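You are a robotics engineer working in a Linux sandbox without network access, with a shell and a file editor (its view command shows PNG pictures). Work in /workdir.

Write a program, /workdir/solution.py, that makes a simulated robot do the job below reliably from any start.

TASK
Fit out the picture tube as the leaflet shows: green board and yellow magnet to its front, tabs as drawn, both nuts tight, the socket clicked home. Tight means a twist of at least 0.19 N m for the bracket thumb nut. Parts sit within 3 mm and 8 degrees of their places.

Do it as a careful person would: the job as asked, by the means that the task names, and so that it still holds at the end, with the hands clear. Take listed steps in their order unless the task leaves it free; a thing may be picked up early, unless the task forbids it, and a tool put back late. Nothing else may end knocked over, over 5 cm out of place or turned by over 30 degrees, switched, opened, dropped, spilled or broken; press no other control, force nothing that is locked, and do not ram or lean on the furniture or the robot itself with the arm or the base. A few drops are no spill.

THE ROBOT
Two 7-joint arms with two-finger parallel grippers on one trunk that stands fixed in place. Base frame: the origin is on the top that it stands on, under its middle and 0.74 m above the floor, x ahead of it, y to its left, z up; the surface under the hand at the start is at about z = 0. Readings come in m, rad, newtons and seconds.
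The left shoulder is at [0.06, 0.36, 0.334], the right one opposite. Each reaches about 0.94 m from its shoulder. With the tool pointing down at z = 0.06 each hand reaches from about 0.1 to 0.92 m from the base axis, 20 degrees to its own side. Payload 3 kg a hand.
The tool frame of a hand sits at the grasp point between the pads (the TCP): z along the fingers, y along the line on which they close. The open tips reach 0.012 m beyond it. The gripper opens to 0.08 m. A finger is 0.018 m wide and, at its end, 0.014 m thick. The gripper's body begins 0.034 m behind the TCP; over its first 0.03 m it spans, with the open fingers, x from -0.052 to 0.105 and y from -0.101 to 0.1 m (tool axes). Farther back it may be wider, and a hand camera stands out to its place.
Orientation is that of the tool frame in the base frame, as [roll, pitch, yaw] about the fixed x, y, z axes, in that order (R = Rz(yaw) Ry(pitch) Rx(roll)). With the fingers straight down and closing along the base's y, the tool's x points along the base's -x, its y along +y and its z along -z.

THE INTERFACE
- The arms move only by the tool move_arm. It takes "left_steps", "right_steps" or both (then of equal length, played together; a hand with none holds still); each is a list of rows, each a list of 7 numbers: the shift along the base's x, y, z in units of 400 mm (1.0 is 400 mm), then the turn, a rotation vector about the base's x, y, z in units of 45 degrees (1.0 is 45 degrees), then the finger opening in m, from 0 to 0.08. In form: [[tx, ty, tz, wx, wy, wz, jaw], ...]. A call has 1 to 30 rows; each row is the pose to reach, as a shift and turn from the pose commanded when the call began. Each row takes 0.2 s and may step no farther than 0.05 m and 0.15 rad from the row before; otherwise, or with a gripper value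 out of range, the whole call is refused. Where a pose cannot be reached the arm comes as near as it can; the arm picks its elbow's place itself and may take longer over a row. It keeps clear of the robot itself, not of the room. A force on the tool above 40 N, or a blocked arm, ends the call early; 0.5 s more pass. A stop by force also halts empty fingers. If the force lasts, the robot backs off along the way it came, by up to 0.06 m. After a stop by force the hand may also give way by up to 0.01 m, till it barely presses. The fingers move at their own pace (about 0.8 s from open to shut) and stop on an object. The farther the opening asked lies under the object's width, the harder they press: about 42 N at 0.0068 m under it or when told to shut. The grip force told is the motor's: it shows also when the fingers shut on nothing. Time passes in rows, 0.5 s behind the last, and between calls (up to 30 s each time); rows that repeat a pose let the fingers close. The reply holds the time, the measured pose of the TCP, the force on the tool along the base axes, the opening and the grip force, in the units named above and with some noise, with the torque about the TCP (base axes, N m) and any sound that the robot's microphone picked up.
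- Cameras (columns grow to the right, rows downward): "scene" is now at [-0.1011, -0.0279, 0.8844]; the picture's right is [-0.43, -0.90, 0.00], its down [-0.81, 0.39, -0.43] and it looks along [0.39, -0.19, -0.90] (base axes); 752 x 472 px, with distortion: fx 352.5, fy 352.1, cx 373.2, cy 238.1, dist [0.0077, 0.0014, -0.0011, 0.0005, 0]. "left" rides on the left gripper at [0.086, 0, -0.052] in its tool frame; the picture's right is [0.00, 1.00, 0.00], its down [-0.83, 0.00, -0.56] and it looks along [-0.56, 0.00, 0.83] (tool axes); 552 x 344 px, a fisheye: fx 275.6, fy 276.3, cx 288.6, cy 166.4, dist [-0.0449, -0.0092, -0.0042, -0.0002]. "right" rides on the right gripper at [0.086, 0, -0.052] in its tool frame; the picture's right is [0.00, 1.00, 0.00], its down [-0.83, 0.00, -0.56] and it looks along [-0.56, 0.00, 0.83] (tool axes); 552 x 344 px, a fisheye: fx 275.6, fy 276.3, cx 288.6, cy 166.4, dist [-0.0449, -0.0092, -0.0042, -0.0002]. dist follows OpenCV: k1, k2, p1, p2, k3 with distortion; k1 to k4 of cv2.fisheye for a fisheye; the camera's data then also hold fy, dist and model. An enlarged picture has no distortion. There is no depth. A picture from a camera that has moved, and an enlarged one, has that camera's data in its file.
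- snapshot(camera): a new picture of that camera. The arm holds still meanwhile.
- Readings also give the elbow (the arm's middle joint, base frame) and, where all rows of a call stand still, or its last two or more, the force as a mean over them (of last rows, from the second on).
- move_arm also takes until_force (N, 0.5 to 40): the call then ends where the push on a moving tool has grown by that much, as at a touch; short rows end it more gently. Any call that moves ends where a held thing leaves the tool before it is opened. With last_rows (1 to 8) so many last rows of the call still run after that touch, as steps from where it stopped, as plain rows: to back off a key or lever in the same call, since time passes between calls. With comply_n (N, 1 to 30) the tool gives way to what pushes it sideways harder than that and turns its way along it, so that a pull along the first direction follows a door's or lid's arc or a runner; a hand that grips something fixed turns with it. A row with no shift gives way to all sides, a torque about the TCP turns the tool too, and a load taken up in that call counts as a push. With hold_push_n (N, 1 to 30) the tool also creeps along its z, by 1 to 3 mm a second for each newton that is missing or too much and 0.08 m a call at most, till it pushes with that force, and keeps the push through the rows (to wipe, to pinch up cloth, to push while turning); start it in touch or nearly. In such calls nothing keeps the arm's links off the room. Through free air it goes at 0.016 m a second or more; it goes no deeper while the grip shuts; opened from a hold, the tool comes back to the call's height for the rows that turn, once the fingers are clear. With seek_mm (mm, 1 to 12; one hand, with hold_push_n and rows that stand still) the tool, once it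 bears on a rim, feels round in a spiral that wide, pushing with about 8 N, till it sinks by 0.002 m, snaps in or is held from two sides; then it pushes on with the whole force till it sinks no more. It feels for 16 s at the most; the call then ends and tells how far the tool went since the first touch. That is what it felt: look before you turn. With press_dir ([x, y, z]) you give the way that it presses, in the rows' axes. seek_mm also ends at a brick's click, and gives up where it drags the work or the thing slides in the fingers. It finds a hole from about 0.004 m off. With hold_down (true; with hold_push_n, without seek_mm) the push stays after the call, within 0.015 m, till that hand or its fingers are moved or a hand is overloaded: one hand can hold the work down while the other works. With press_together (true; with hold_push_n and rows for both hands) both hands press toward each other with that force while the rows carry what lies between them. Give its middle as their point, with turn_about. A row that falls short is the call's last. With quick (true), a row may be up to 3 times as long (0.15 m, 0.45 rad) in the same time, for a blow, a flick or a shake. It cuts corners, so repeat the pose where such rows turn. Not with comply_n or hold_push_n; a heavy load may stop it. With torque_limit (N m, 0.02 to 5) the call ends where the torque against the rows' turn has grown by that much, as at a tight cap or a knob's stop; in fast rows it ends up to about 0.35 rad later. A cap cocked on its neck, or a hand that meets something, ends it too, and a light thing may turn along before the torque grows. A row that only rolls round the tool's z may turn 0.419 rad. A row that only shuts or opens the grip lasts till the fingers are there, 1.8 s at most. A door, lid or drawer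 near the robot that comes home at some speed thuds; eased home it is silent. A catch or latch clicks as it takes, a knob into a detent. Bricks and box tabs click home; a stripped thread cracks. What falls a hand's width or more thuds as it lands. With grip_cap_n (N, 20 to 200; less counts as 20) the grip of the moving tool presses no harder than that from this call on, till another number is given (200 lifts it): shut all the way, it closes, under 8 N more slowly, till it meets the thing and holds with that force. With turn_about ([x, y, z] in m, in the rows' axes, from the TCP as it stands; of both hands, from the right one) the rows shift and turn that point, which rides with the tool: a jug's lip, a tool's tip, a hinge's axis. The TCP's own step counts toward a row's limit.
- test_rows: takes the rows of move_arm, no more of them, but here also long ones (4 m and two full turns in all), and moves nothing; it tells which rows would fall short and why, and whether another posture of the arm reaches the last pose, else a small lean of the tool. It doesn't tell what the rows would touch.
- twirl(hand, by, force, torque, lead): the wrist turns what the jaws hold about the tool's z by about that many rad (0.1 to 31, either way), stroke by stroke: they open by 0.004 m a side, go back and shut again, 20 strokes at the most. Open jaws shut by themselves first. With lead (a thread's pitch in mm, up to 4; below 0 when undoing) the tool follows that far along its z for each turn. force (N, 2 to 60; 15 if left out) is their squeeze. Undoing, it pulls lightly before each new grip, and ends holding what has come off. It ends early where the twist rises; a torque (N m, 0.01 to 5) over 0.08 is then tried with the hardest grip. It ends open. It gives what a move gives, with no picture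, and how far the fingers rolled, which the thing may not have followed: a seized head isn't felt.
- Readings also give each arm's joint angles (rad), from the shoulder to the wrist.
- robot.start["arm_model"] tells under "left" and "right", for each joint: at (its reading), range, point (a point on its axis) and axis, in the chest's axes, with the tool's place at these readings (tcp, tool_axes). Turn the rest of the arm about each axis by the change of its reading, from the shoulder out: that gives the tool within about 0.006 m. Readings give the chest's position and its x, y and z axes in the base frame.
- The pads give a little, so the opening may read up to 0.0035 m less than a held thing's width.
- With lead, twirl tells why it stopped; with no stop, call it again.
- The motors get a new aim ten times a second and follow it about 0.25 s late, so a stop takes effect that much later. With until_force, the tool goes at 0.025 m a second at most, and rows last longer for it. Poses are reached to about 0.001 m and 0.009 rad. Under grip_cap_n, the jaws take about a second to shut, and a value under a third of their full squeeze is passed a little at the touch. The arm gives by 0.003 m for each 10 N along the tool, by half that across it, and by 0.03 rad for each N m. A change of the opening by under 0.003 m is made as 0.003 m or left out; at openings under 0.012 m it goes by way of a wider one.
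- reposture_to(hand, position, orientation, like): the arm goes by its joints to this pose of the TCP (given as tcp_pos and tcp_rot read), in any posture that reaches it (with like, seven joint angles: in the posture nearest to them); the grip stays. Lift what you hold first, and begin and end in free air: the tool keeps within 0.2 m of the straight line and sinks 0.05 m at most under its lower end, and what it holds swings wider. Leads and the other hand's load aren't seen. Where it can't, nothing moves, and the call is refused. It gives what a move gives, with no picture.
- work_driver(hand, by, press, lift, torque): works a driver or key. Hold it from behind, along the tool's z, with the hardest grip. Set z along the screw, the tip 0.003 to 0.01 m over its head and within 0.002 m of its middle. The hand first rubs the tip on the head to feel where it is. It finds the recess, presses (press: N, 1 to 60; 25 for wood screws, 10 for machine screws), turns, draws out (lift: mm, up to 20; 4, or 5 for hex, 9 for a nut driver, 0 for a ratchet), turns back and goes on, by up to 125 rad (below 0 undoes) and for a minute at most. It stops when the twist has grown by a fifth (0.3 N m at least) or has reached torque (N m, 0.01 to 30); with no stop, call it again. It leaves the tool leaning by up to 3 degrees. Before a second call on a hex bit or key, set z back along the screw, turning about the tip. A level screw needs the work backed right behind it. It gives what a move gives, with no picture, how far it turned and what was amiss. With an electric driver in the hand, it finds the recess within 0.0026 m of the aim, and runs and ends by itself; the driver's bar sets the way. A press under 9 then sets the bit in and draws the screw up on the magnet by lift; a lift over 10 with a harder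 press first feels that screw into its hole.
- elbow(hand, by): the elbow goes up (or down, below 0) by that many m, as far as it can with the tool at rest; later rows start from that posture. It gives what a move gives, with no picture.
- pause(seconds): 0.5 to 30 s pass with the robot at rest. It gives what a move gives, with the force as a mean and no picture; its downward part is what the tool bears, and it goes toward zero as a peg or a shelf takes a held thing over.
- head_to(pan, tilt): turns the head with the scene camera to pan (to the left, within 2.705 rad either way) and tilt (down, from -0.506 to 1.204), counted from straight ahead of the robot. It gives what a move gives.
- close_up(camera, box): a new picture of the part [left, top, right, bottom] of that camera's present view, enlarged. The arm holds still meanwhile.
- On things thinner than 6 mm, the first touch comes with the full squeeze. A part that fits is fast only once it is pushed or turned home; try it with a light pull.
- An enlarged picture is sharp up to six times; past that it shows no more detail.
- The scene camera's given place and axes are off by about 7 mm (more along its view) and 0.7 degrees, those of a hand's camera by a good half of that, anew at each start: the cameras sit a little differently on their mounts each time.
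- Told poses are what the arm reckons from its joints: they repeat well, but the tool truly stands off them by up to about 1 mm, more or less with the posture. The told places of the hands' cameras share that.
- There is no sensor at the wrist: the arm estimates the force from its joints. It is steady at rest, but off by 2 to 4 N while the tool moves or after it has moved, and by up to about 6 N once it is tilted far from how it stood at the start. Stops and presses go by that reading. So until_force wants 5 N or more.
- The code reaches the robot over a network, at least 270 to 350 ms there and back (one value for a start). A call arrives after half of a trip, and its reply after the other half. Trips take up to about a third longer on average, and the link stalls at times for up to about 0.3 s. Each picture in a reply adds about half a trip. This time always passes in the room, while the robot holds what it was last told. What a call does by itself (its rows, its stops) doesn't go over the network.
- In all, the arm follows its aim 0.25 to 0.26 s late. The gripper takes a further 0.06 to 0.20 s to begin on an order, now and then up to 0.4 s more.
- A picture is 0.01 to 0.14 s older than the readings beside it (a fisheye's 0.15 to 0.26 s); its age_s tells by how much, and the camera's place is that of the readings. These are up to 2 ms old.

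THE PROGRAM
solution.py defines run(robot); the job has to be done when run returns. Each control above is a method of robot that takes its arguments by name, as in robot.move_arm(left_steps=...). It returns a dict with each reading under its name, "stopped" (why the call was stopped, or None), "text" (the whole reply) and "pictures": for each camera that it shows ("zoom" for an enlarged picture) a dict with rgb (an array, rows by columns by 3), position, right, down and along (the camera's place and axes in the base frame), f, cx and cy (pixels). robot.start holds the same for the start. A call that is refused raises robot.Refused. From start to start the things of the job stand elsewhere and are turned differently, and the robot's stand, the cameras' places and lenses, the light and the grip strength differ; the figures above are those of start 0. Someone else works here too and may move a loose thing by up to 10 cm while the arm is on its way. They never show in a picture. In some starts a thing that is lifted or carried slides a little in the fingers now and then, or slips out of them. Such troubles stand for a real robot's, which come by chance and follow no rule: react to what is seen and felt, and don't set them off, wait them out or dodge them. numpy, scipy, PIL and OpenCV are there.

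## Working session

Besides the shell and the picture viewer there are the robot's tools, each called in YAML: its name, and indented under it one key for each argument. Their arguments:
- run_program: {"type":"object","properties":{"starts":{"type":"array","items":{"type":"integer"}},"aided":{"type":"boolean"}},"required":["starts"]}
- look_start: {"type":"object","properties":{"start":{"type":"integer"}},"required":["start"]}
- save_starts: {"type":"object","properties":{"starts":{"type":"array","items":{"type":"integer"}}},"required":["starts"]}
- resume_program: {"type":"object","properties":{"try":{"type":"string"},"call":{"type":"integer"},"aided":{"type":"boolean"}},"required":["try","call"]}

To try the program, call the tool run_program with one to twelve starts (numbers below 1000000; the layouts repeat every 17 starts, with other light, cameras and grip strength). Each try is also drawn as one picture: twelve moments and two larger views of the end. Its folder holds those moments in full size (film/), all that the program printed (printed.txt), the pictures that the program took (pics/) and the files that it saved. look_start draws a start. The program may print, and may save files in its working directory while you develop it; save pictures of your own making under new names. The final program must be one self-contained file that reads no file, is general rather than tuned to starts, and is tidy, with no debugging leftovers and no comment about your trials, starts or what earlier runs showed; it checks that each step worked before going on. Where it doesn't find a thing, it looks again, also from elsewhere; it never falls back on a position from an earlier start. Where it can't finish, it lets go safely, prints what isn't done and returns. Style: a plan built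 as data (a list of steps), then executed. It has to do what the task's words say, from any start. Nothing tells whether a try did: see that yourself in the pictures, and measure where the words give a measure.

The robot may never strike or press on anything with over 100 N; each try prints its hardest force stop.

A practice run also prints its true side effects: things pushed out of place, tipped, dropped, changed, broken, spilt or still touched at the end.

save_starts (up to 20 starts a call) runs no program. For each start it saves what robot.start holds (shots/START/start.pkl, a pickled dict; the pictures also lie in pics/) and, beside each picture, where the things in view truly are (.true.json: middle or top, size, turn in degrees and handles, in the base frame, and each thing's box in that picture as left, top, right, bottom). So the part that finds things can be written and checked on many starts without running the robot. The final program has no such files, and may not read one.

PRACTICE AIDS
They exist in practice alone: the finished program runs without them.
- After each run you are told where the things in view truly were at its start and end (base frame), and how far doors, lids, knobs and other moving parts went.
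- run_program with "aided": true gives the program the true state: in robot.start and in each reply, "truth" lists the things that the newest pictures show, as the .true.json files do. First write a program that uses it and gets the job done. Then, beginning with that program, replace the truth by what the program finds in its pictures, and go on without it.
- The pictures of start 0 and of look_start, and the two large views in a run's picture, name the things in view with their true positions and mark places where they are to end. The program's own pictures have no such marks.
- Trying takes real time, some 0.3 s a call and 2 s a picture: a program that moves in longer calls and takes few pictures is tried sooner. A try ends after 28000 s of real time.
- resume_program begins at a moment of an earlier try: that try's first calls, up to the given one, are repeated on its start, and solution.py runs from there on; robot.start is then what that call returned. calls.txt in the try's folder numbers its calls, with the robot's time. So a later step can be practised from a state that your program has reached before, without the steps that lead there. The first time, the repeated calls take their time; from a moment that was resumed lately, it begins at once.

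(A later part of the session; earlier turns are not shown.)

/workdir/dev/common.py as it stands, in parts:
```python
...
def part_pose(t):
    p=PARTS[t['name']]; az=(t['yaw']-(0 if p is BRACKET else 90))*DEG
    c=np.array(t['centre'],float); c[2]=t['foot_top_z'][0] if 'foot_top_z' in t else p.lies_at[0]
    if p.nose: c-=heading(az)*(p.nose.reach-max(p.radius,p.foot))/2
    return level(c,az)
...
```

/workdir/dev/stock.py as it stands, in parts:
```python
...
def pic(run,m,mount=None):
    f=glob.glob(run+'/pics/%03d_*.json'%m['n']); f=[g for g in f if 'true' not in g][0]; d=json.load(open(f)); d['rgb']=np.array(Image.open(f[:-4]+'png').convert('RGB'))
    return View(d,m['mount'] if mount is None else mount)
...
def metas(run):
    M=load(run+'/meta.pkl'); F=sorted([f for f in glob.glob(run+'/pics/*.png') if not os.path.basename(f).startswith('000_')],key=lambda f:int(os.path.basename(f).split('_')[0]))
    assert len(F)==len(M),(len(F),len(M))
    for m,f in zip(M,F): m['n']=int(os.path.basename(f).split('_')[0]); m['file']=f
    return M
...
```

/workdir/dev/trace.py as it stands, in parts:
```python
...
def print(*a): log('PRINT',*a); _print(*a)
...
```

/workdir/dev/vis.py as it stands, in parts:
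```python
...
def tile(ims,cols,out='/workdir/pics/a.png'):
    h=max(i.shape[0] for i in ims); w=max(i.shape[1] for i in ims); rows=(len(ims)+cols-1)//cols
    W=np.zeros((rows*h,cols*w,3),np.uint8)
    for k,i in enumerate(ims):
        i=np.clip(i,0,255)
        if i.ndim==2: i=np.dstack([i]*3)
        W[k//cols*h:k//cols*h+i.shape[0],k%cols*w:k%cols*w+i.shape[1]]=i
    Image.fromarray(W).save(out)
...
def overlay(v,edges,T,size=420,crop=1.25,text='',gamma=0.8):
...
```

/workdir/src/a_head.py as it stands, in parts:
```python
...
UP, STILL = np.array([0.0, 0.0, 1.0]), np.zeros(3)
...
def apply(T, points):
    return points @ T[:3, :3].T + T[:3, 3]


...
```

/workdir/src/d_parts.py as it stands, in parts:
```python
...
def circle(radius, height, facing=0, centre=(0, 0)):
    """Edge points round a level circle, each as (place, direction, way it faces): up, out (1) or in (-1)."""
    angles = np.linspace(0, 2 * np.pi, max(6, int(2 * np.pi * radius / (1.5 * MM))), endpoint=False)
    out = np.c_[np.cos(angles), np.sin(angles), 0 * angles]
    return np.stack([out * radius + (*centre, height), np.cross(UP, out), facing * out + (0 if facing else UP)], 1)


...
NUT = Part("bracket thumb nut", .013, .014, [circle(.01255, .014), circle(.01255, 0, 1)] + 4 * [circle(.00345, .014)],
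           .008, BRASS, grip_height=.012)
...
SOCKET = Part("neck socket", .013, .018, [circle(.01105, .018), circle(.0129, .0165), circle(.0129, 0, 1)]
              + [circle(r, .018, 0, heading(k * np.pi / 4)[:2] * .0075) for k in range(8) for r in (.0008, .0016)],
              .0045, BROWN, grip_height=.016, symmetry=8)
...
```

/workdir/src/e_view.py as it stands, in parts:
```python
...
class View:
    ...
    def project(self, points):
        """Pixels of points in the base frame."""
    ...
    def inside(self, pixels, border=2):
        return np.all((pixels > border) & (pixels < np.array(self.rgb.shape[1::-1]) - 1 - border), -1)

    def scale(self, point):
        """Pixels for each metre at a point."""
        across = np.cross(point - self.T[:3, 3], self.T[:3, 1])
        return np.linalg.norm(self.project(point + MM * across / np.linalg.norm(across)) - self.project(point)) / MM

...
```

run_program:
  starts: [1015,1017,1013,1014,1001,1003,35,37,43,50]
  aided: true

```text
start 1015: the program ran to its end; ended at 524 s after 261 calls; force stops 0; side effects: none; picture: runs/065_start1015/film.png
truly, at the start (base frame, m): rubber cushion ring middle [0.402, -0.352, 0.004], turned 114.0 degrees; deflection yoke middle [0.132, -0.493, 0.016], turned 146.0 degrees; yoke bracket middle [0.275, -0.472, 0.017], turned 3.0 degrees; red centring ring middle [0.4, -0.195, 0.004], turned 91.0 degrees; blue centring ring middle [0.05, -0.19, 0.004], turned -170.0 degrees; focus magnet middle [0.276, -0.097, 0.007], turned -62.0 degrees; ion trap middle [0.295, -0.177, 0.005], turned 54.0 degrees; bracket thumb nut middle [0.221, -0.571, 0.007], turned -97.0 degrees; bracket thumb nut middle [0.415, -0.474, 0.007], turned 105.0 degrees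; neck socket middle [0.302, -0.573, 0.009], turned -59.0 degrees; picture tube leaflet middle [0.592, -0.467, 0.133], turned -98.0 degrees; picture tube middle [0.257, -0.35, 0.086], turned -90.0 degrees; bracket rest middle [0.275, -0.472, 0.007], turned -87.0 degrees; tall glass tube middle [0.229, -0.648, 0.053], turned -90.0 degrees; yellow coil can middle [0.177, -0.648, 0.037], turned -90.0 degrees; black metal tube middle [0.229, -0.698, 0.036], turned -90.0 degrees
truly, at the end (base frame, m): rubber cushion ring middle [0.438, -0.18, 0.004], turned 155.0 degrees; deflection yoke middle [0.392, -0.533, 0.016], turned 37.0 degrees; yoke bracket middle [0.294, -0.224, 0.011], turned 51.0 degrees; red centring ring middle [0.367, -0.315, 0.004], turned -103.0 degrees; blue centring ring middle [0.05, -0.19, 0.004], turned -170.0 degrees; focus magnet middle [0.18, -0.101, 0.007], turned -42.0 degrees; ion trap middle [0.329, -0.071, 0.005], turned 113.0 degrees; bracket thumb nut middle [0.484, 0.017, 0.013], turned 20.0 degrees; bracket thumb nut middle [0.418, -0.421, 0.007], turned -36.0 degrees; detent star middle [0.32, 0.06, 0.006], turned -90.0 degrees; retaining plate middle [0.31, 0.145, 0.007], turned -90.0 degrees; channel knob middle [0.24, 0.045, 0.01], turned -90.0 degrees; nylon collar middle [0.25, 0.105, 0.005], turned -90.0 degrees; turret leaflet middle [0.564, 0.28, 0.133], turned -90.0 degrees; turret thumb nut middle [0.225, 0.16, 0.007], turned -90.0 degrees; brown channel strip middle [0.324, 0.4, 0.039], turned -90.0 degrees
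The picture tube is fitted out.

start 1017: the program ran to its end; ended at 391 s after 200 calls; force stops 0; side effects: none; picture: runs/065_start1017/film.png
truly, at the start (base frame, m): rubber cushion ring middle [0.32, -0.191, 0.004], turned -84.0 degrees; deflection yoke middle [0.127, -0.498, 0.016], turned -137.0 degrees; yoke bracket middle [0.264, -0.482, 0.017], turned 4.0 degrees; red centring ring middle [0.401, -0.335, 0.004], turned 107.0 degrees; blue centring ring middle [0.239, -0.03, 0.004], turned 87.0 degrees; focus magnet middle [0.24, -0.173, 0.007], turned 122.0 degrees; ion trap middle [0.404, -0.216, 0.005], turned -153.0 degrees; bracket thumb nut middle [0.226, -0.541, 0.007], turned 167.0 degrees; bracket thumb nut middle [0.379, -0.485, 0.007], turned -116.0 degrees; neck socket middle [0.294, -0.592, 0.009], turned -66.0 degrees; tube shield middle [0.073, -0.698, 0.043], turned -90.0 degrees; miniature tube middle [0.125, -0.698, 0.035], turned -90.0 degrees; fluted knob middle [0.021, -0.698, 0.025], turned -90.0 degrees; tube shield middle [0.125, -0.648, 0.043], turned -90.0 degrees; red metal tube middle [0.177, -0.698, 0.036], turned -90.0 degrees; miniature tube middle [0.073, -0.648, 0.035], turned -90.0 degrees
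truly, at the end (base frame, m): rubber cushion ring middle [0.314, -0.188, 0.004], turned -87.0 degrees; deflection yoke middle [0.127, -0.498, 0.016], turned -137.0 degrees; yoke bracket middle [0.263, -0.481, 0.017], turned 3.0 degrees; red centring ring middle [0.359, -0.245, 0.004], turned 2.0 degrees; blue centring ring middle [0.322, -0.088, 0.004], turned -63.0 degrees; focus magnet middle [0.164, -0.079, 0.007], turned 132.0 degrees; ion trap middle [0.408, -0.23, 0.005], turned -143.0 degrees; bracket thumb nut middle [0.226, -0.541, 0.007], turned 167.0 degrees; bracket thumb nut middle [0.4, -0.558, 0.007], turned -126.0 degrees; neck socket middle [0.297, -0.596, 0.009], turned -71.0 degrees; chassis leaflet middle [0.413, -0.915, 0.133], turned -90.0 degrees; receiver chassis middle [0.11, -0.915, 0.054], turned -90.0 degrees; black metal tube middle [0.229, -0.698, 0.036], turned -90.0 degrees; brown channel strip middle [0.324, 0.4, 0.039], turned -90.0 degrees; turret leaflet middle [0.564, 0.28, 0.133], turned -90.0 degrees; red metal tube middle [0.177, -0.698, 0.036], turned -90.0 degrees
The picture tube is fitted out.

start 1013: the program ran to its end; ended at 477 s after 244 calls; force stops 0; side effects: none; picture: runs/065_start1013/film.png
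truly, at the start (base frame, m): rubber cushion ring middle [0.458, -0.392, 0.004], turned 89.0 degrees; deflection yoke middle [0.232, -0.263, 0.016], turned 98.0 degrees; yoke bracket middle [0.253, -0.542, 0.017], turned 0.0 degrees; red centring ring middle [0.42, -0.058, 0.004], turned 151.0 degrees; blue centring ring middle [0.433, -0.224, 0.004], turned -9.0 degrees; focus magnet middle [0.297, -0.183, 0.007], turned -110.0 degrees; ion trap middle [0.382, -0.409, 0.005], turned 113.0 degrees; bracket thumb nut middle [0.13, -0.484, 0.007], turned 13.0 degrees; bracket thumb nut middle [0.248, -0.624, 0.007], turned -88.0 degrees; neck socket middle [0.413, -0.577, 0.009], turned 100.0 degrees; picture tube middle [0.257, -0.4, 0.086], turned -90.0 degrees; picture tube leaflet middle [0.61, -0.44, 0.133], turned -92.0 degrees; bracket rest middle [0.253, -0.542, 0.007], turned -90.0 degrees; turret leaflet middle [0.564, 0.23, 0.133], turned -90.0 degrees; tall glass tube middle [0.229, -0.698, 0.053], turned -90.0 degrees; detent star middle [0.32, 0.01, 0.006], turned -90.0 degrees
truly, at the end (base frame, m): rubber cushion ring middle [0.427, -0.211, 0.004], turned -144.0 degrees; deflection yoke middle [0.232, -0.263, 0.016], turned 98.0 degrees; yoke bracket middle [0.371, -0.718, 0.004], turned 122.0 degrees; red centring ring middle [0.431, -0.075, 0.004], turned 169.0 degrees; blue centring ring middle [0.446, -0.288, 0.004], turned -145.0 degrees; focus magnet middle [0.278, -0.122, 0.007], turned -119.0 degrees; ion trap middle [0.411, -0.406, 0.005], turned -83.0 degrees; bracket thumb nut middle [0.158, -0.06, 0.007], turned 143.0 degrees; bracket thumb nut middle [0.312, -0.213, 0.007], turned -128.0 degrees; neck socket middle [0.4, -0.536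, 0.009], turned 102.0 degrees; picture tube middle [0.257, -0.4, 0.086], turned -90.0 degrees; picture tube leaflet middle [0.61, -0.44, 0.133], turned -92.0 degrees; detent star middle [0.32, 0.01, 0.006], turned -90.0 degrees; channel knob middle [0.24, -0.005, 0.01], turned -90.0 degrees; green channel strip middle [0.324, 0.39, 0.039], turned -90.0 degrees; brown channel strip middle [0.324, 0.35, 0.039], turned -90.0 degrees
The picture tube is fitted out.

start 1014: the program ran to its end; ended at 391 s after 208 calls; force stops 0; side effects: none; picture: runs/065_start1014/film.png
truly, at the start (base frame, m): rubber cushion ring middle [0.157, -0.099, 0.004], turned 14.0 degrees; deflection yoke middle [0.397, -0.2, 0.016], turned 121.0 degrees; yoke bracket middle [0.249, -0.482, 0.017], turned -4.0 degrees; red centring ring middle [0.405, -0.385, 0.004], turned 57.0 degrees; blue centring ring middle [0.417, -0.097, 0.004], turned 31.0 degrees; focus magnet middle [0.275, -0.048, 0.007], turned -100.0 degrees; ion trap middle [0.186, -0.036, 0.005], turned -62.0 degrees; bracket thumb nut middle [0.167, -0.555, 0.007], turned -102.0 degrees; bracket thumb nut middle [0.238, -0.57, 0.007], turned -74.0 degrees; neck socket middle [0.379, -0.446, 0.009], turned -141.0 degrees; picture tube leaflet middle [0.587, -0.318, 0.133], turned -92.0 degrees; picture tube middle [0.257, -0.35, 0.086], turned -90.0 degrees; bracket rest middle [0.249, -0.482, 0.007], turned -94.0 degrees; tall glass tube middle [0.229, -0.648, 0.053], turned -90.0 degrees; yellow coil can middle [0.177, -0.648, 0.037], turned -90.0 degrees; black metal tube middle [0.229, -0.698, 0.036], turned -90.0 degrees
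truly, at the end (base frame, m): rubber cushion ring middle [0.163, -0.083, 0.004], turned 4.0 degrees; deflection yoke middle [0.418, -0.186, 0.016], turned 174.0 degrees; yoke bracket middle [0.214, -0.501, 0.015], turned -46.0 degrees; red centring ring middle [0.396, -0.324, 0.004], turned -91.0 degrees; blue centring ring middle [0.454, -0.04, 0.004], turned 32.0 degrees; focus magnet middle [0.314, -0.109, 0.007], turned -133.0 degrees; ion trap middle [0.365, -0.599, 0.005], turned -51.0 degrees; bracket thumb nut middle [0.167, -0.555, 0.007], turned -102.0 degrees; bracket thumb nut middle [0.237, -0.571, 0.007], turned -73.0 degrees; neck socket middle [0.471, -0.472, 0.009], turned -135.0 degrees; tall glass tube middle [0.229, -0.648, 0.053], turned -90.0 degrees; bracket rest middle [0.249, -0.485, 0.007], turned -91.0 degrees; yellow coil can middle [0.177, -0.648, 0.037], turned -90.0 degrees; tube shield middle [0.125, -0.648, 0.043], turned -90.0 degrees; left tube block middle [0.125, -0.673, 0.008], turned -90.0 degrees; picture tube middle [0.257, -0.35, 0.086], turned -90.0 degrees
The picture tube is fitted out.

start 1001: the program ran to its end; ended at 507 s after 253 calls; force stops 0; side effects: pt focus was dropped, not set down; pt bracket was dropped, not set down; pt yoke was dropped, not set down; picture: runs/065_start1001/film.png
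truly, at the start (base frame, m): rubber cushion ring middle [0.294, -0.23, 0.004], turned 54.0 degrees; deflection yoke middle [0.266, -0.306, 0.016], turned -91.0 degrees; yoke bracket middle [0.224, -0.584, 0.017], turned 7.0 degrees; red centring ring middle [0.306, -0.137, 0.004], turned -54.0 degrees; blue centring ring middle [0.366, -0.227, 0.004], turned 73.0 degrees; focus magnet middle [0.166, -0.137, 0.007], turned -115.0 degrees; ion trap middle [0.353, -0.296, 0.005], turned 81.0 degrees; bracket thumb nut middle [0.336, -0.581, 0.007], turned -172.0 degrees; bracket thumb nut middle [0.174, -0.661, 0.007], turned -92.0 degrees; neck socket middle [0.391, -0.546, 0.009], turned -86.0 degrees; picture tube middle [0.257, -0.45, 0.086], turned -90.0 degrees; turret leaflet middle [0.564, 0.18, 0.133], turned -90.0 degrees; picture tube leaflet middle [0.568, -0.4, 0.133], turned -103.0 degrees; bracket rest middle [0.224, -0.584, 0.007], turned -83.0 degrees; detent star middle [0.32, -0.04, 0.006], turned -90.0 degrees; tall glass tube middle [0.229, -0.748, 0.053], turned -90.0 degrees
truly, at the end (base frame, m): rubber cushion ring middle [0.244, -0.166, 0.004], turned 64.0 degrees; deflection yoke middle [0.407, -0.388, 0.016], turned -97.0 degrees; yoke bracket middle [0.381, -0.432, 0.013], turned 127.0 degrees; red centring ring middle [0.306, -0.137, 0.004], turned -54.0 degrees; blue centring ring middle [0.4, -0.147, 0.004], turned 81.0 degrees; focus magnet middle [0.375, -0.703, 0.007], turned -25.0 degrees; ion trap middle [0.399, -0.275, 0.005], turned 110.0 degrees; bracket thumb nut middle [0.259, -0.67, 0.007], turned 57.0 degrees; bracket thumb nut middle [0.288, -0.565, 0.007], turned 156.0 degrees; neck socket middle [0.41, -0.494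, 0.009], turned -29.0 degrees; bracket rest middle [0.224, -0.584, 0.007], turned -83.0 degrees; tall glass tube middle [0.229, -0.748, 0.053], turned -90.0 degrees; picture tube middle [0.257, -0.45, 0.086], turned -90.0 degrees; yellow coil can middle [0.177, -0.748, 0.037], turned -90.0 degrees; tube shield middle [0.125, -0.748, 0.043], turned -90.0 degrees; red metal tube middle [0.177, -0.798, 0.036], turned -90.0 degrees
The picture tube is fitted out.

start 1003: the program ran to its end; ended at 493 s after 244 calls; force stops 0; side effects: none; picture: runs/065_start1003/film.png
truly, at the start (base frame, m): rubber cushion ring middle [0.406, -0.336, 0.004], turned 113.0 degrees; deflection yoke middle [0.171, -0.202, 0.016], turned -148.0 degrees; yoke bracket middle [0.314, -0.539, 0.017], turned 4.0 degrees; red centring ring middle [0.399, -0.429, 0.004], turned -141.0 degrees; blue centring ring middle [0.391, -0.087, 0.004], turned -178.0 degrees; focus magnet middle [0.29, -0.191, 0.007], turned -97.0 degrees; ion trap middle [0.351, -0.162, 0.005], turned -19.0 degrees; bracket thumb nut middle [0.156, -0.523, 0.007], turned -157.0 degrees; bracket thumb nut middle [0.29, -0.636, 0.007], turned -96.0 degrees; neck socket middle [0.364, -0.63, 0.009], turned -165.0 degrees; picture tube leaflet middle [0.594, -0.362, 0.133], turned -99.0 degrees; bracket rest middle [0.314, -0.539, 0.007], turned -86.0 degrees; picture tube middle [0.257, -0.4, 0.086], turned -90.0 degrees; detent star middle [0.32, 0.01, 0.006], turned -90.0 degrees; turret leaflet middle [0.564, 0.23, 0.133], turned -90.0 degrees; tall glass tube middle [0.229, -0.698, 0.053], turned -90.0 degrees
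truly, at the end (base frame, m): rubber cushion ring middle [0.404, -0.284, 0.004], turned 135.0 degrees; deflection yoke middle [0.237, -0.115, 0.016], turned 121.0 degrees; yoke bracket middle [0.391, -0.083, 0.007], turned -22.0 degrees; red centring ring middle [0.41, -0.417, 0.004], turned 70.0 degrees; blue centring ring middle [0.343, -0.103, 0.004], turned -164.0 degrees; focus magnet middle [0.112, -0.114, 0.007], turned -91.0 degrees; ion trap middle [0.354, -0.151, 0.005], turned 146.0 degrees; bracket thumb nut middle [0.196, -0.533, 0.007], turned -58.0 degrees; bracket thumb nut middle [0.289, -0.635, 0.007], turned -96.0 degrees; neck socket middle [0.326, -0.581, 0.013], turned 81.0 degrees; tall glass tube middle [0.229, -0.698, 0.053], turned -90.0 degrees; bracket rest middle [0.314, -0.539, 0.007], turned -86.0 degrees; picture tube middle [0.257, -0.4, 0.086], turned -90.0 degrees; left tube block middle [0.125, -0.723, 0.008], turned -90.0 degrees; fluted knob middle [0.021, -0.698, 0.025], turned -90.0 degrees; fluted knob middle [0.021, -0.748, 0.025], turned -90.0 degrees
The picture tube is fitted out.

start 35: the program ran to its end; ended at 466 s after 234 calls; force stops 0; side effects: none; picture: runs/065_start35/film.png
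truly, at the start (base frame, m): rubber cushion ring middle [0.097, -0.021, 0.004], turned -6.0 degrees; deflection yoke middle [0.066, -0.154, 0.016], turned -62.0 degrees; yoke bracket middle [0.271, -0.389, 0.017], turned -8.0 degrees; red centring ring middle [0.344, -0.07, 0.004], turned 168.0 degrees; blue centring ring middle [0.155, -0.15, 0.004], turned -177.0 degrees; focus magnet middle [0.214, -0.097, 0.007], turned -96.0 degrees; ion trap middle [0.288, 0.028, 0.005], turned -23.0 degrees; bracket thumb nut middle [0.179, -0.461, 0.007], turned -74.0 degrees; bracket thumb nut middle [0.286, -0.461, 0.007], turned -102.0 degrees; neck socket middle [0.378, -0.471, 0.009], turned -89.0 degrees; picture tube leaflet middle [0.55, -0.211, 0.133], turned -101.0 degrees; tall glass tube middle [0.229, -0.548, 0.053], turned -90.0 degrees; detent star middle [0.32, 0.16, 0.006], turned -90.0 degrees; black metal tube middle [0.229, -0.598, 0.036], turned -90.0 degrees; bracket rest middle [0.271, -0.389, 0.007], turned -98.0 degrees; chassis leaflet middle [0.414, -0.815, 0.133], turned -90.0 degrees
truly, at the end (base frame, m): rubber cushion ring middle [-0.012, 0.201, 0.02], turned -44.0 degrees; deflection yoke middle [0.426, 0.039, 0.016], turned -44.0 degrees; yoke bracket middle [0.272, -0.392, 0.017], turned -7.0 degrees; red centring ring middle [0.366, -0.108, 0.004], turned 30.0 degrees; blue centring ring middle [0.086, 0.076, 0.004], turned 35.0 degrees; focus magnet middle [0.246, -0.024, 0.007], turned -68.0 degrees; ion trap middle [0.223, 0.023, 0.005], turned -23.0 degrees; bracket thumb nut middle [0.179, -0.461, 0.007], turned -74.0 degrees; bracket thumb nut middle [0.286, -0.461, 0.007], turned -102.0 degrees; neck socket middle [0.388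, -0.354, 0.009], turned -68.0 degrees; bracket rest middle [0.271, -0.389, 0.007], turned -98.0 degrees; picture tube middle [0.257, -0.25, 0.086], turned -90.0 degrees; picture tube leaflet middle [0.55, -0.211, 0.133], turned -101.0 degrees; left tube block middle [0.125, -0.573, 0.008], turned -90.0 degrees; turret leaflet middle [0.564, 0.38, 0.133], turned -90.0 degrees; brown channel strip middle [0.324, 0.5, 0.039], turned -90.0 degrees
The picture tube is fitted out.

start 37: the program ran to its end; ended at 447 s after 222 calls; force stops 0; side effects: none; picture: runs/065_start37/film.png
truly, at the start (base frame, m): rubber cushion ring middle [0.195, -0.255, 0.004], turned -76.0 degrees; deflection yoke middle [0.393, -0.436, 0.016], turned 155.0 degrees; yoke bracket middle [0.28, -0.535, 0.017], turned 0.0 degrees; red centring ring middle [0.059, -0.113, 0.004], turned -63.0 degrees; blue centring ring middle [0.426, -0.275, 0.004], turned -93.0 degrees; focus magnet middle [0.246, -0.079, 0.007], turned -59.0 degrees; ion trap middle [0.345, -0.148, 0.005], turned 108.0 degrees; bracket thumb nut middle [0.226, -0.591, 0.007], turned -68.0 degrees; bracket thumb nut middle [0.159, -0.621, 0.007], turned -60.0 degrees; neck socket middle [0.405, -0.545, 0.009], turned -57.0 degrees; bracket rest middle [0.28, -0.535, 0.007], turned -90.0 degrees; picture tube leaflet middle [0.602, -0.439, 0.133], turned -94.0 degrees; picture tube middle [0.257, -0.4, 0.086], turned -90.0 degrees; tall glass tube middle [0.229, -0.698, 0.053], turned -90.0 degrees; turret leaflet middle [0.564, 0.23, 0.133], turned -90.0 degrees; yellow coil can middle [0.177, -0.698, 0.037], turned -90.0 degrees
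truly, at the end (base frame, m): rubber cushion ring middle [0.336, -0.73, 0.004], turned -149.0 degrees; deflection yoke middle [0.401, -0.444, 0.016], turned 80.0 degrees; yoke bracket middle [0.28, -0.535, 0.017], turned 0.0 degrees; red centring ring middle [0.225, -0.134, 0.004], turned -34.0 degrees; blue centring ring middle [0.455, -0.328, 0.004], turned -114.0 degrees; focus magnet middle [0.482, -0.099, 0.007], turned -29.0 degrees; ion trap middle [0.3, -0.225, 0.005], turned 0.0 degrees; bracket thumb nut middle [0.358, -0.101, 0.007], turned -100.0 degrees; bracket thumb nut middle [0.159, -0.621, 0.007], turned -60.0 degrees; neck socket middle [0.416, -0.219, 0.009], turned -28.0 degrees; picture tube leaflet middle [0.602, -0.439, 0.133], turned -94.0 degrees; picture tube middle [0.257, -0.4, 0.086], turned -90.0 degrees; bracket rest middle [0.28, -0.535, 0.007], turned -90.0 degrees; detent star middle [0.32, 0.01, 0.006], turned -90.0 degrees; channel knob middle [0.24, -0.005, 0.01], turned -90.0 degrees; turret leaflet middle [0.564, 0.23, 0.133], turned -90.0 degrees
The picture tube is fitted out.

start 43: the program ran to its end; ended at 411 s after 212 calls; force stops 0; side effects: none; picture: runs/065_start43/film.png
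truly, at the start (base frame, m): rubber cushion ring middle [0.117, -0.044, 0.004], turned 128.0 degrees; deflection yoke middle [0.272, -0.212, 0.016], turned 73.0 degrees; yoke bracket middle [0.35, -0.484, 0.017], turned 13.0 degrees; red centring ring middle [0.375, -0.24, 0.004], turned 98.0 degrees; blue centring ring middle [0.183, -0.198, 0.004], turned 128.0 degrees; focus magnet middle [0.261, -0.136, 0.007], turned -96.0 degrees; ion trap middle [0.355, -0.161, 0.005], turned 87.0 degrees; bracket thumb nut middle [0.205, -0.553, 0.007], turned -107.0 degrees; bracket thumb nut middle [0.257, -0.571, 0.007], turned -87.0 degrees; neck socket middle [0.235, -0.5, 0.009], turned 95.0 degrees; picture tube leaflet middle [0.588, -0.283, 0.133], turned -88.0 degrees; picture tube middle [0.257, -0.35, 0.086], turned -90.0 degrees; bracket rest middle [0.35, -0.484, 0.007], turned -77.0 degrees; tall glass tube middle [0.229, -0.648, 0.053], turned -90.0 degrees; detent star middle [0.32, 0.06, 0.006], turned -90.0 degrees
truly, at the end (base frame, m): rubber cushion ring middle [0.431, -0.68, 0.004], turned 80.0 degrees; deflection yoke middle [0.245, -0.199, 0.016], turned 139.0 degrees; yoke bracket middle [0.332, -0.645, 0.003], turned 52.0 degrees; red centring ring middle [0.374, -0.216, 0.004], turned 72.0 degrees; blue centring ring middle [0.378, -0.354, 0.004], turned -87.0 degrees; focus magnet middle [0.163, -0.08, 0.007], turned -123.0 degrees; ion trap middle [0.342, -0.076, 0.005], turned 100.0 degrees; bracket thumb nut middle [0.205, -0.553, 0.007], turned -107.0 degrees; bracket thumb nut middle [0.257, -0.571, 0.007], turned -87.0 degrees; neck socket middle [0.235, -0.502, 0.009], turned 93.0 degrees; chassis leaflet middle [0.414, -0.915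, 0.133], turned -90.0 degrees; receiver chassis middle [0.11, -0.915, 0.054], turned -90.0 degrees; black metal tube middle [0.229, -0.698, 0.036], turned -90.0 degrees; brown channel strip middle [0.324, 0.4, 0.039], turned -90.0 degrees; turret leaflet middle [0.564, 0.28, 0.133], turned -90.0 degrees; red metal tube middle [0.177, -0.698, 0.036], turned -90.0 degrees
The picture tube is fitted out.

start 50: the program ran to its end; ended at 395 s after 208 calls; force stops 0; side effects: none; picture: runs/065_start50/film.png
truly, at the start (base frame, m): rubber cushion ring middle [0.211, -0.224, 0.004], turned 96.0 degrees; deflection yoke middle [0.341, -0.207, 0.016], turned -11.0 degrees; yoke bracket middle [0.238, -0.493, 0.017], turned 1.0 degrees; red centring ring middle [0.087, -0.011, 0.004], turned -76.0 degrees; blue centring ring middle [0.137, -0.194, 0.004], turned 114.0 degrees; focus magnet middle [0.249, -0.037, 0.007], turned -99.0 degrees; ion trap middle [0.33, -0.124, 0.005], turned -153.0 degrees; bracket thumb nut middle [0.22, -0.573, 0.007], turned -60.0 degrees; bracket thumb nut middle [0.378, -0.442, 0.007], turned -87.0 degrees; neck socket middle [0.375, -0.579, 0.009], turned -58.0 degrees; picture tube middle [0.257, -0.35, 0.086], turned -90.0 degrees; bracket rest middle [0.238, -0.493, 0.007], turned -89.0 degrees; tall glass tube middle [0.229, -0.648, 0.053], turned -90.0 degrees; turret leaflet middle [0.564, 0.28, 0.133], turned -90.0 degrees; yellow coil can middle [0.177, -0.648, 0.037], turned -90.0 degrees; picture tube leaflet middle [0.585, -0.355, 0.133], turned -92.0 degrees
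truly, at the end (base frame, m): rubber cushion ring middle [0.254, -0.16, 0.004], turned 66.0 degrees; deflection yoke middle [0.367, -0.199, 0.016], turned 138.0 degrees; yoke bracket middle [0.26, -0.453, 0.008], turned 6.0 degrees; red centring ring middle [0.087, -0.011, 0.004], turned -76.0 degrees; blue centring ring middle [0.364, -0.342, 0.004], turned 86.0 degrees; focus magnet middle [0.194, -0.084, 0.007], turned -59.0 degrees; ion trap middle [0.381, -0.06, 0.005], turned 118.0 degrees; bracket thumb nut middle [0.22, -0.573, 0.007], turned -60.0 degrees; bracket thumb nut middle [0.423, -0.446, 0.007], turned 20.0 degrees; neck socket middle [0.385, -0.601, 0.009], turned -32.0 degrees; bracket rest middle [0.239, -0.497, 0.007], turned -84.0 degrees; picture tube middle [0.257, -0.35, 0.086], turned -90.0 degrees; tube shield middle [0.125, -0.648, 0.043], turned -90.0 degrees; miniature tube middle [0.073, -0.648, 0.035], turned -90.0 degrees; left tube block middle [0.125, -0.673, 0.008], turned -90.0 degrees; tube shield middle [0.073, -0.698, 0.043], turned -90.0 degrees
The picture tube is fitted out.
```

```bash
cd /workdir; cat /tmp/simA.txt /tmp/simB.txt | cut -c1-260; for r in runs/065_*; do echo $r; grep -h "^DROP\|TROUBLE" $r/log.txt | grep -v ", 0, \[" | cut -c1-200; done; grep -h "^DROP " runs/065_*/log.txt | awk '{print ($0 ~ /forced/)?"forced":"natural"}' | sort | uniq -c
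```

```text
Traceback (most recent call last):
  File "/workdir/dev/sim.py", line 45, in <module>
    J=stocked(n); R=ideal(J,n); rehearse(J,R,n)
  File "<string>", line 4, in stocked
  File "<string>", line 2, in rundir
IndexError: list index out of range
Traceback (most recent call last):
  File "/workdir/dev/sim.py", line 45, in <module>
    J=stocked(n); R=ideal(J,n); rehearse(J,R,n)
  File "<string>", line 4, in stocked
  File "<string>", line 2, in rundir
IndexError: list index out of range
runs/065_start1001
TROUBLE red centring ring the arm can't get there
DROP yoke bracket natural h 0.179 v 0.20 spot [ 0.34 -0.6   0.  ] ([0.381, -0.432, 0.013], 127.0, 8, [0.0, 0.026])
DROP bracket thumb nut forced h 0.058 v 0.09 spot [ 0.34 -0.6   0.  ] ([0.288, -0.565, 0.007], 156.0, 180, [0.0, 0.014])
DROPPED call 207
runs/065_start1003
TROUBLE blue centring ring stopped (right hand): the held thing left the tool; the commanded pose is now the measured one
TROUBLE bracket thumb nut the bracket thumb nut isn't in the hand
DROP yoke bracket natural h 0.111 v 0.03 spot [ 0.46 -0.08  0.  ] ([0.391, -0.083, 0.007], -22.0, 14, [0.0, 0.014])
DROP neck socket natural h 0.157 v 0.02 spot [ 0.42 -0.64  0.  ] ([0.326, -0.581, 0.013], 81.0, 90, [0.0, 0.026])
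TROUBLE bracket thumb nut the arm can't get there
DROPPED call 194
runs/065_start1013
DROP rubber cushion ring forced h 0.046 v 0.00 spot [ 0.34 -0.24  0.  ] ([0.427, -0.211, 0.004], -144.0, 180, [0.0, 0.008])
DROP yoke bracket natural h 0.160 v 0.06 spot [ 0.34 -0.66  0.  ] ([0.371, -0.718, 0.004], 122.0, 1, [0.0, 0.009])
DROPPED call 202
runs/065_start1014
TROUBLE blue centring ring the blue centring ring isn't where it was
DROP neck socket forced h 0.040 v 0.15 spot [ 0.4  -0.44  0.  ] ([0.471, -0.472, 0.009], -135.0, 180, [0.0, 0.018])
DROP yoke bracket natural h 0.142 v 0.06 spot [ 0.36 -0.48  0.  ] ([0.214, -0.501, 0.015], -46.0, 9, [0.0, 0.03])
DROPPED call 165
runs/065_start1015
DROP yoke bracket natural h 0.087 v 0.19 spot [ 0.28 -0.18  0.  ] ([0.294, -0.224, 0.011], 51.0, 8, [0.0, 0.022])
DROP bracket thumb nut forced h 0.056 v 0.15 spot [ 0.44 -0.04  0.  ] ([0.484, 0.017, 0.013], 20.0, 90, [-0.004, 0.031])
DROPPED call 209
runs/065_start1017
TROUBLE rubber cushion ring the arm can't get there
TROUBLE ion trap the ion trap isn't in the hand
TROUBLE yoke bracket the arm can't get there
TROUBLE deflection yoke the arm can't get there
TROUBLE bracket thumb nut the arm can't get there
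TROUBLE neck socket the arm can't get there
DROPPED call 169
runs/065_start35
TROUBLE ion trap the ion trap isn't in the hand
DROP rubber cushion ring forced h 0.058 v 0.11 spot [0.16 0.04 0.  ] ([-0.012, 0.201, 0.02], -44.0, 90, [-0.005, 0.046])
DROP blue centring ring forced h 0.039 v 0.06 spot [0.16 0.08 0.  ] ([0.086, 0.076, 0.004], 35.0, 180, [0.0, 0.008])
TROUBLE yoke bracket the arm can't get there
TROUBLE bracket thumb nut the arm can't get there
DROP neck socket forced h 0.059 v 0.06 spot [ 0.38 -0.5   0.  ] ([0.388, -0.354, 0.009], -68.0, 180, [0.0, 0.018])
DROPPED call 194
runs/065_start37
DROP ion trap forced h 0.056 v 0.14 spot [ 0.36 -0.16  0.  ] ([0.3, -0.225, 0.005], 0.0, 180, [0.0, 0.01])
DROP rubber cushion ring forced h 0.043 v 0.10 spot [ 0.36 -0.66  0.  ] ([0.336, -0.73, 0.004], -149.0, 180, [0.0, 0.008])
DROP blue centring ring forced h 0.054 v 0.13 spot [ 0.42 -0.3   0.  ] ([0.455, -0.328, 0.004], -114.0, 180, [0.0, 0.008])
DROPPED call 179
runs/065_start43
DROP rubber cushion ring forced h 0.032 v 0.11 spot [ 0.44 -0.6   0.  ] ([0.431, -0.68, 0.004], 80.0, 180, [0.0, 0.008])
TROUBLE neck socket the arm can't get there
DROPPED call 177
runs/065_start50
DROP yoke bracket natural h 0.146 v 0.11 spot [ 0.34 -0.5   0.  ] ([0.26, -0.453, 0.008], 6.0, 164, [0.0, 0.015])
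DROPPED call 162
     26 forced
     48 natural
```

```bash
cd /workdir; ls -d runs/03[12]_* | tr '\n' ' '; (OMP_NUM_THREADS=1 python3 dev/sim.py 0 1 2 3 4 5 6 7 8 9 10 11 12 13 14 15 16 > /tmp/simA.txt 2>&1 &)
cat >> dev/stock.py <<'E'
def fallen(pat='065'):
    """close views of fallen parts: [(run, part, truth, views, meta)]"""
    out=[]
    for run in sorted(glob.glob('/workdir/runs/%s_*'%pat)):
        G={}
        for m in metas(run):
            if 'part' in m: G.setdefault((m['part'],tuple(m['t']['centre'])),[]).append(m)
        for (name,_),ms in G.items(): out.append((run,PARTS[name],ms[0]['t'],[pic(run,m) for m in ms],ms[0]))
    return out
E
cat > dev/g4.py <<'E'
exec(open('/workdir/dev/stock.py').read())
ims=[]
for run,part,t,V,m in fallen():
    print(run[-9:],part.name,t['tilt'],len(V),V[0].rgb.shape)
    if part in (NUT,SOCKET):
        for v in (V+V+V)[:3]: 
            c=v.project(np.array(t['centre'])); k=v.scale(np.array(t['centre']))*.022
            ims.append(cv2.resize(v.rgb[int(c[1]-k):int(c[1]+k),int(c[0]-k):int(c[0]+k)],(260,260),interpolation=cv2.INTER_CUBIC))
tile(ims,6)
E
OMP_NUM_THREADS=1 python3 dev/g4.py
```

```text
runs/031_start0 runs/031_start1 runs/031_start2 runs/031_start3 runs/031_start4 runs/031_start5 runs/031_start6 runs/031_start7 runs/031_start8 runs/032_start10 runs/032_start11 runs/032_start12 runs/032_start13 runs/032_start14 runs/032_start15 runs/032_start16 runs/032_start9 start1001 yoke bracket 8 1 (552, 552, 3)
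start1001 bracket thumb nut 180 3 (552, 552, 3)
start1003 yoke bracket 14 3 (552, 552, 3)
start1003 neck socket 90 3 (552, 552, 3)
start1013 rubber cushion ring 180 3 (552, 552, 3)
start1014 neck socket 180 1 (552, 552, 3)
start1014 yoke bracket 9 3 (552, 552, 3)
start1015 yoke bracket 8 3 (552, 552, 3)
start1015 bracket thumb nut 90 1 (552, 552, 3)
5_start35 blue centring ring 180 1 (552, 552, 3)
5_start35 neck socket 180 1 (552, 552, 3)
5_start37 ion trap 180 3 (552, 552, 3)
5_start37 blue centring ring 180 1 (552, 552, 3)
5_start50 yoke bracket 164 3 (552, 552, 3)
```

View /workdir/pics/a.png

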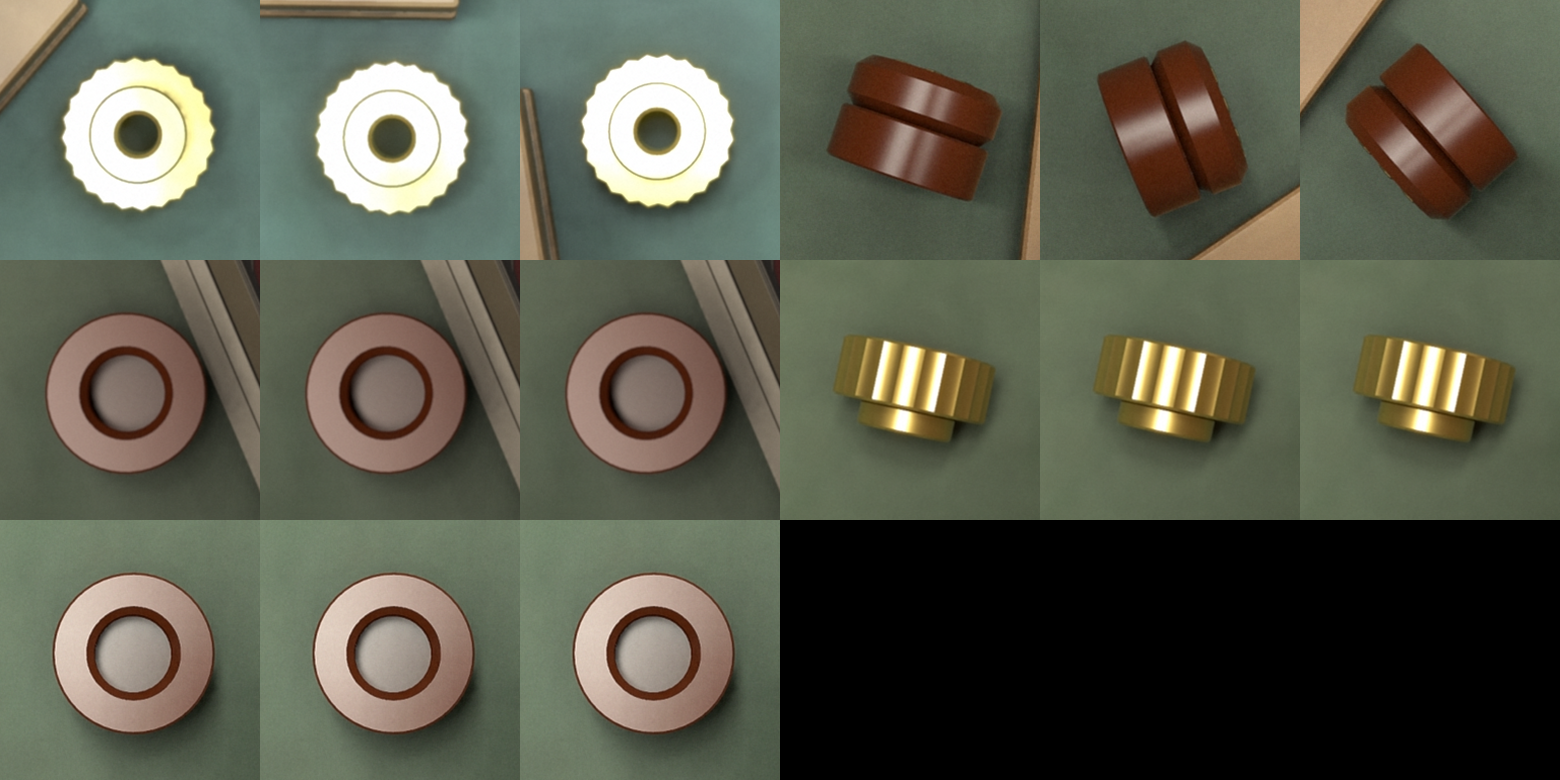

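```bash
cd /workdir; cat > dev/g5.py <<'E'
exec(open('/workdir/dev/stock.py').read())
L=[]
for run in sorted(glob.glob('/workdir/runs/064_*'))[:6]:
    for m in metas(run):
        t=m['truth'].get('deflection yoke')
        if not t or m['who'] not in('look_round','calibrate','look_at') or m['fitted']>1: continue
        v=pic(run,m); T=part_pose(t); c=apply(T,UP*.016); s=v.T[:3,3]-c
        if v.inside(v.project(c),50) and v.bend is None: L.append((np.hypot(*s[:2])/np.linalg.norm(s)*v.scale(c),v,T,c))
L.sort(key=lambda x:-x[0]); E=np.vstack([circle(.0231,.032),circle(.027,0,1),circle(.0231,.014,1)])
tile([overlay(v,E[::3],T,330,1.3) for _,v,T,c in L[:8]],4)
E
OMP_NUM_THREADS=1 python3 dev/g5.py; cat /tmp/simA.txt | cut -c1-250
```

```text
0 n=12 L=6.8 bad=0 45s [] []
1 n=12 L=7.4 bad=0 85s ['nut L1.1 x0.16 z0.19', 'sock L1.4 x0.26 z0.39'] []
```

View /workdir/pics/a.png

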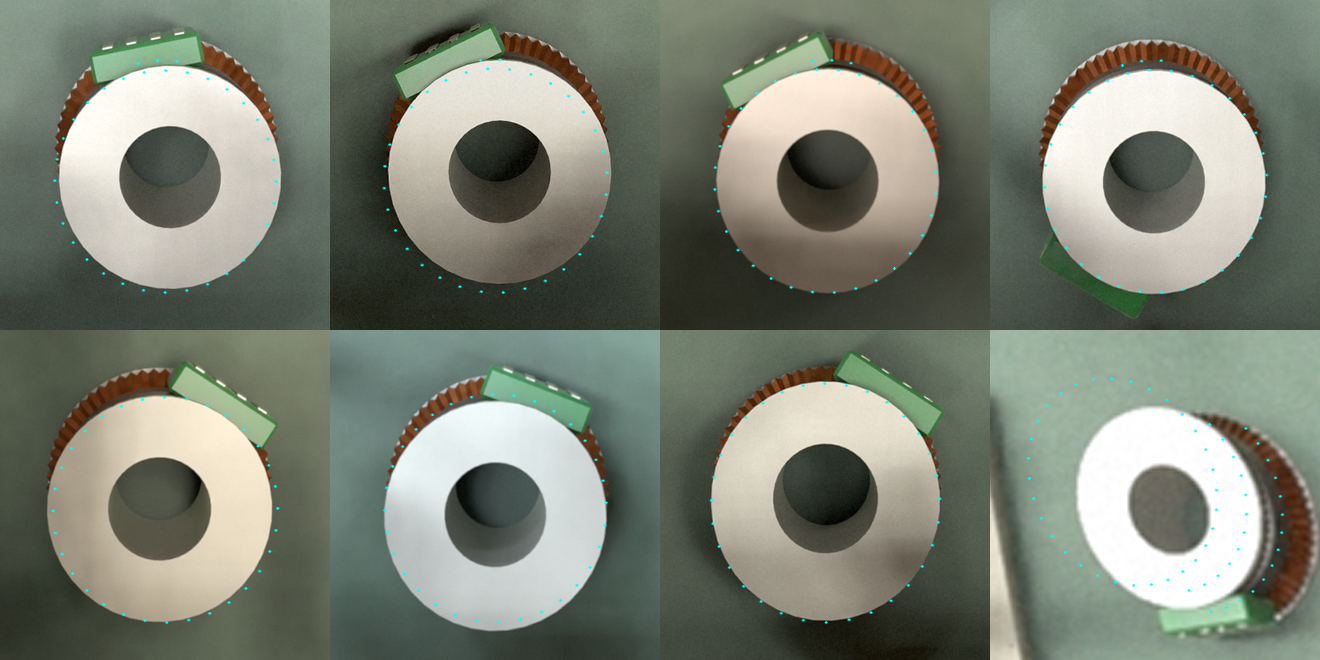

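```bash
cat /tmp/simA.txt | tail -n 120; ps aux | grep sim.py | head; wc -l /workdir/src/*; cat /workdir/dev/mk.sh
```

```text
0 n=12 L=6.8 bad=0 45s [] []
1 n=12 L=7.4 bad=0 85s ['nut L1.1 x0.16 z0.19', 'sock L1.4 x0.26 z0.39'] []
agent    12895  0.0  0.0   4320  2596 ?        S    15:37   0:00 grep sim.py
   74 /workdir/src/a_head.py
  294 /workdir/src/b_kin.py
  176 /workdir/src/c_arm.py
  146 /workdir/src/d_parts.py
  190 /workdir/src/e_view.py
  147 /workdir/src/f_scene.py
  243 /workdir/src/g_plan.py
   30 /workdir/src/h_eye.py
  500 /workdir/src/i_job.py
   42 /workdir/src/y_plan.py
 1842 total
#!/bin/bash
# mk.sh extra files... -> solution.py
cd /workdir; cat src/[a-y]_*.py "$@" > solution.py; python3 -c "import ast;ast.parse(open('/workdir/solution.py').read())"
```

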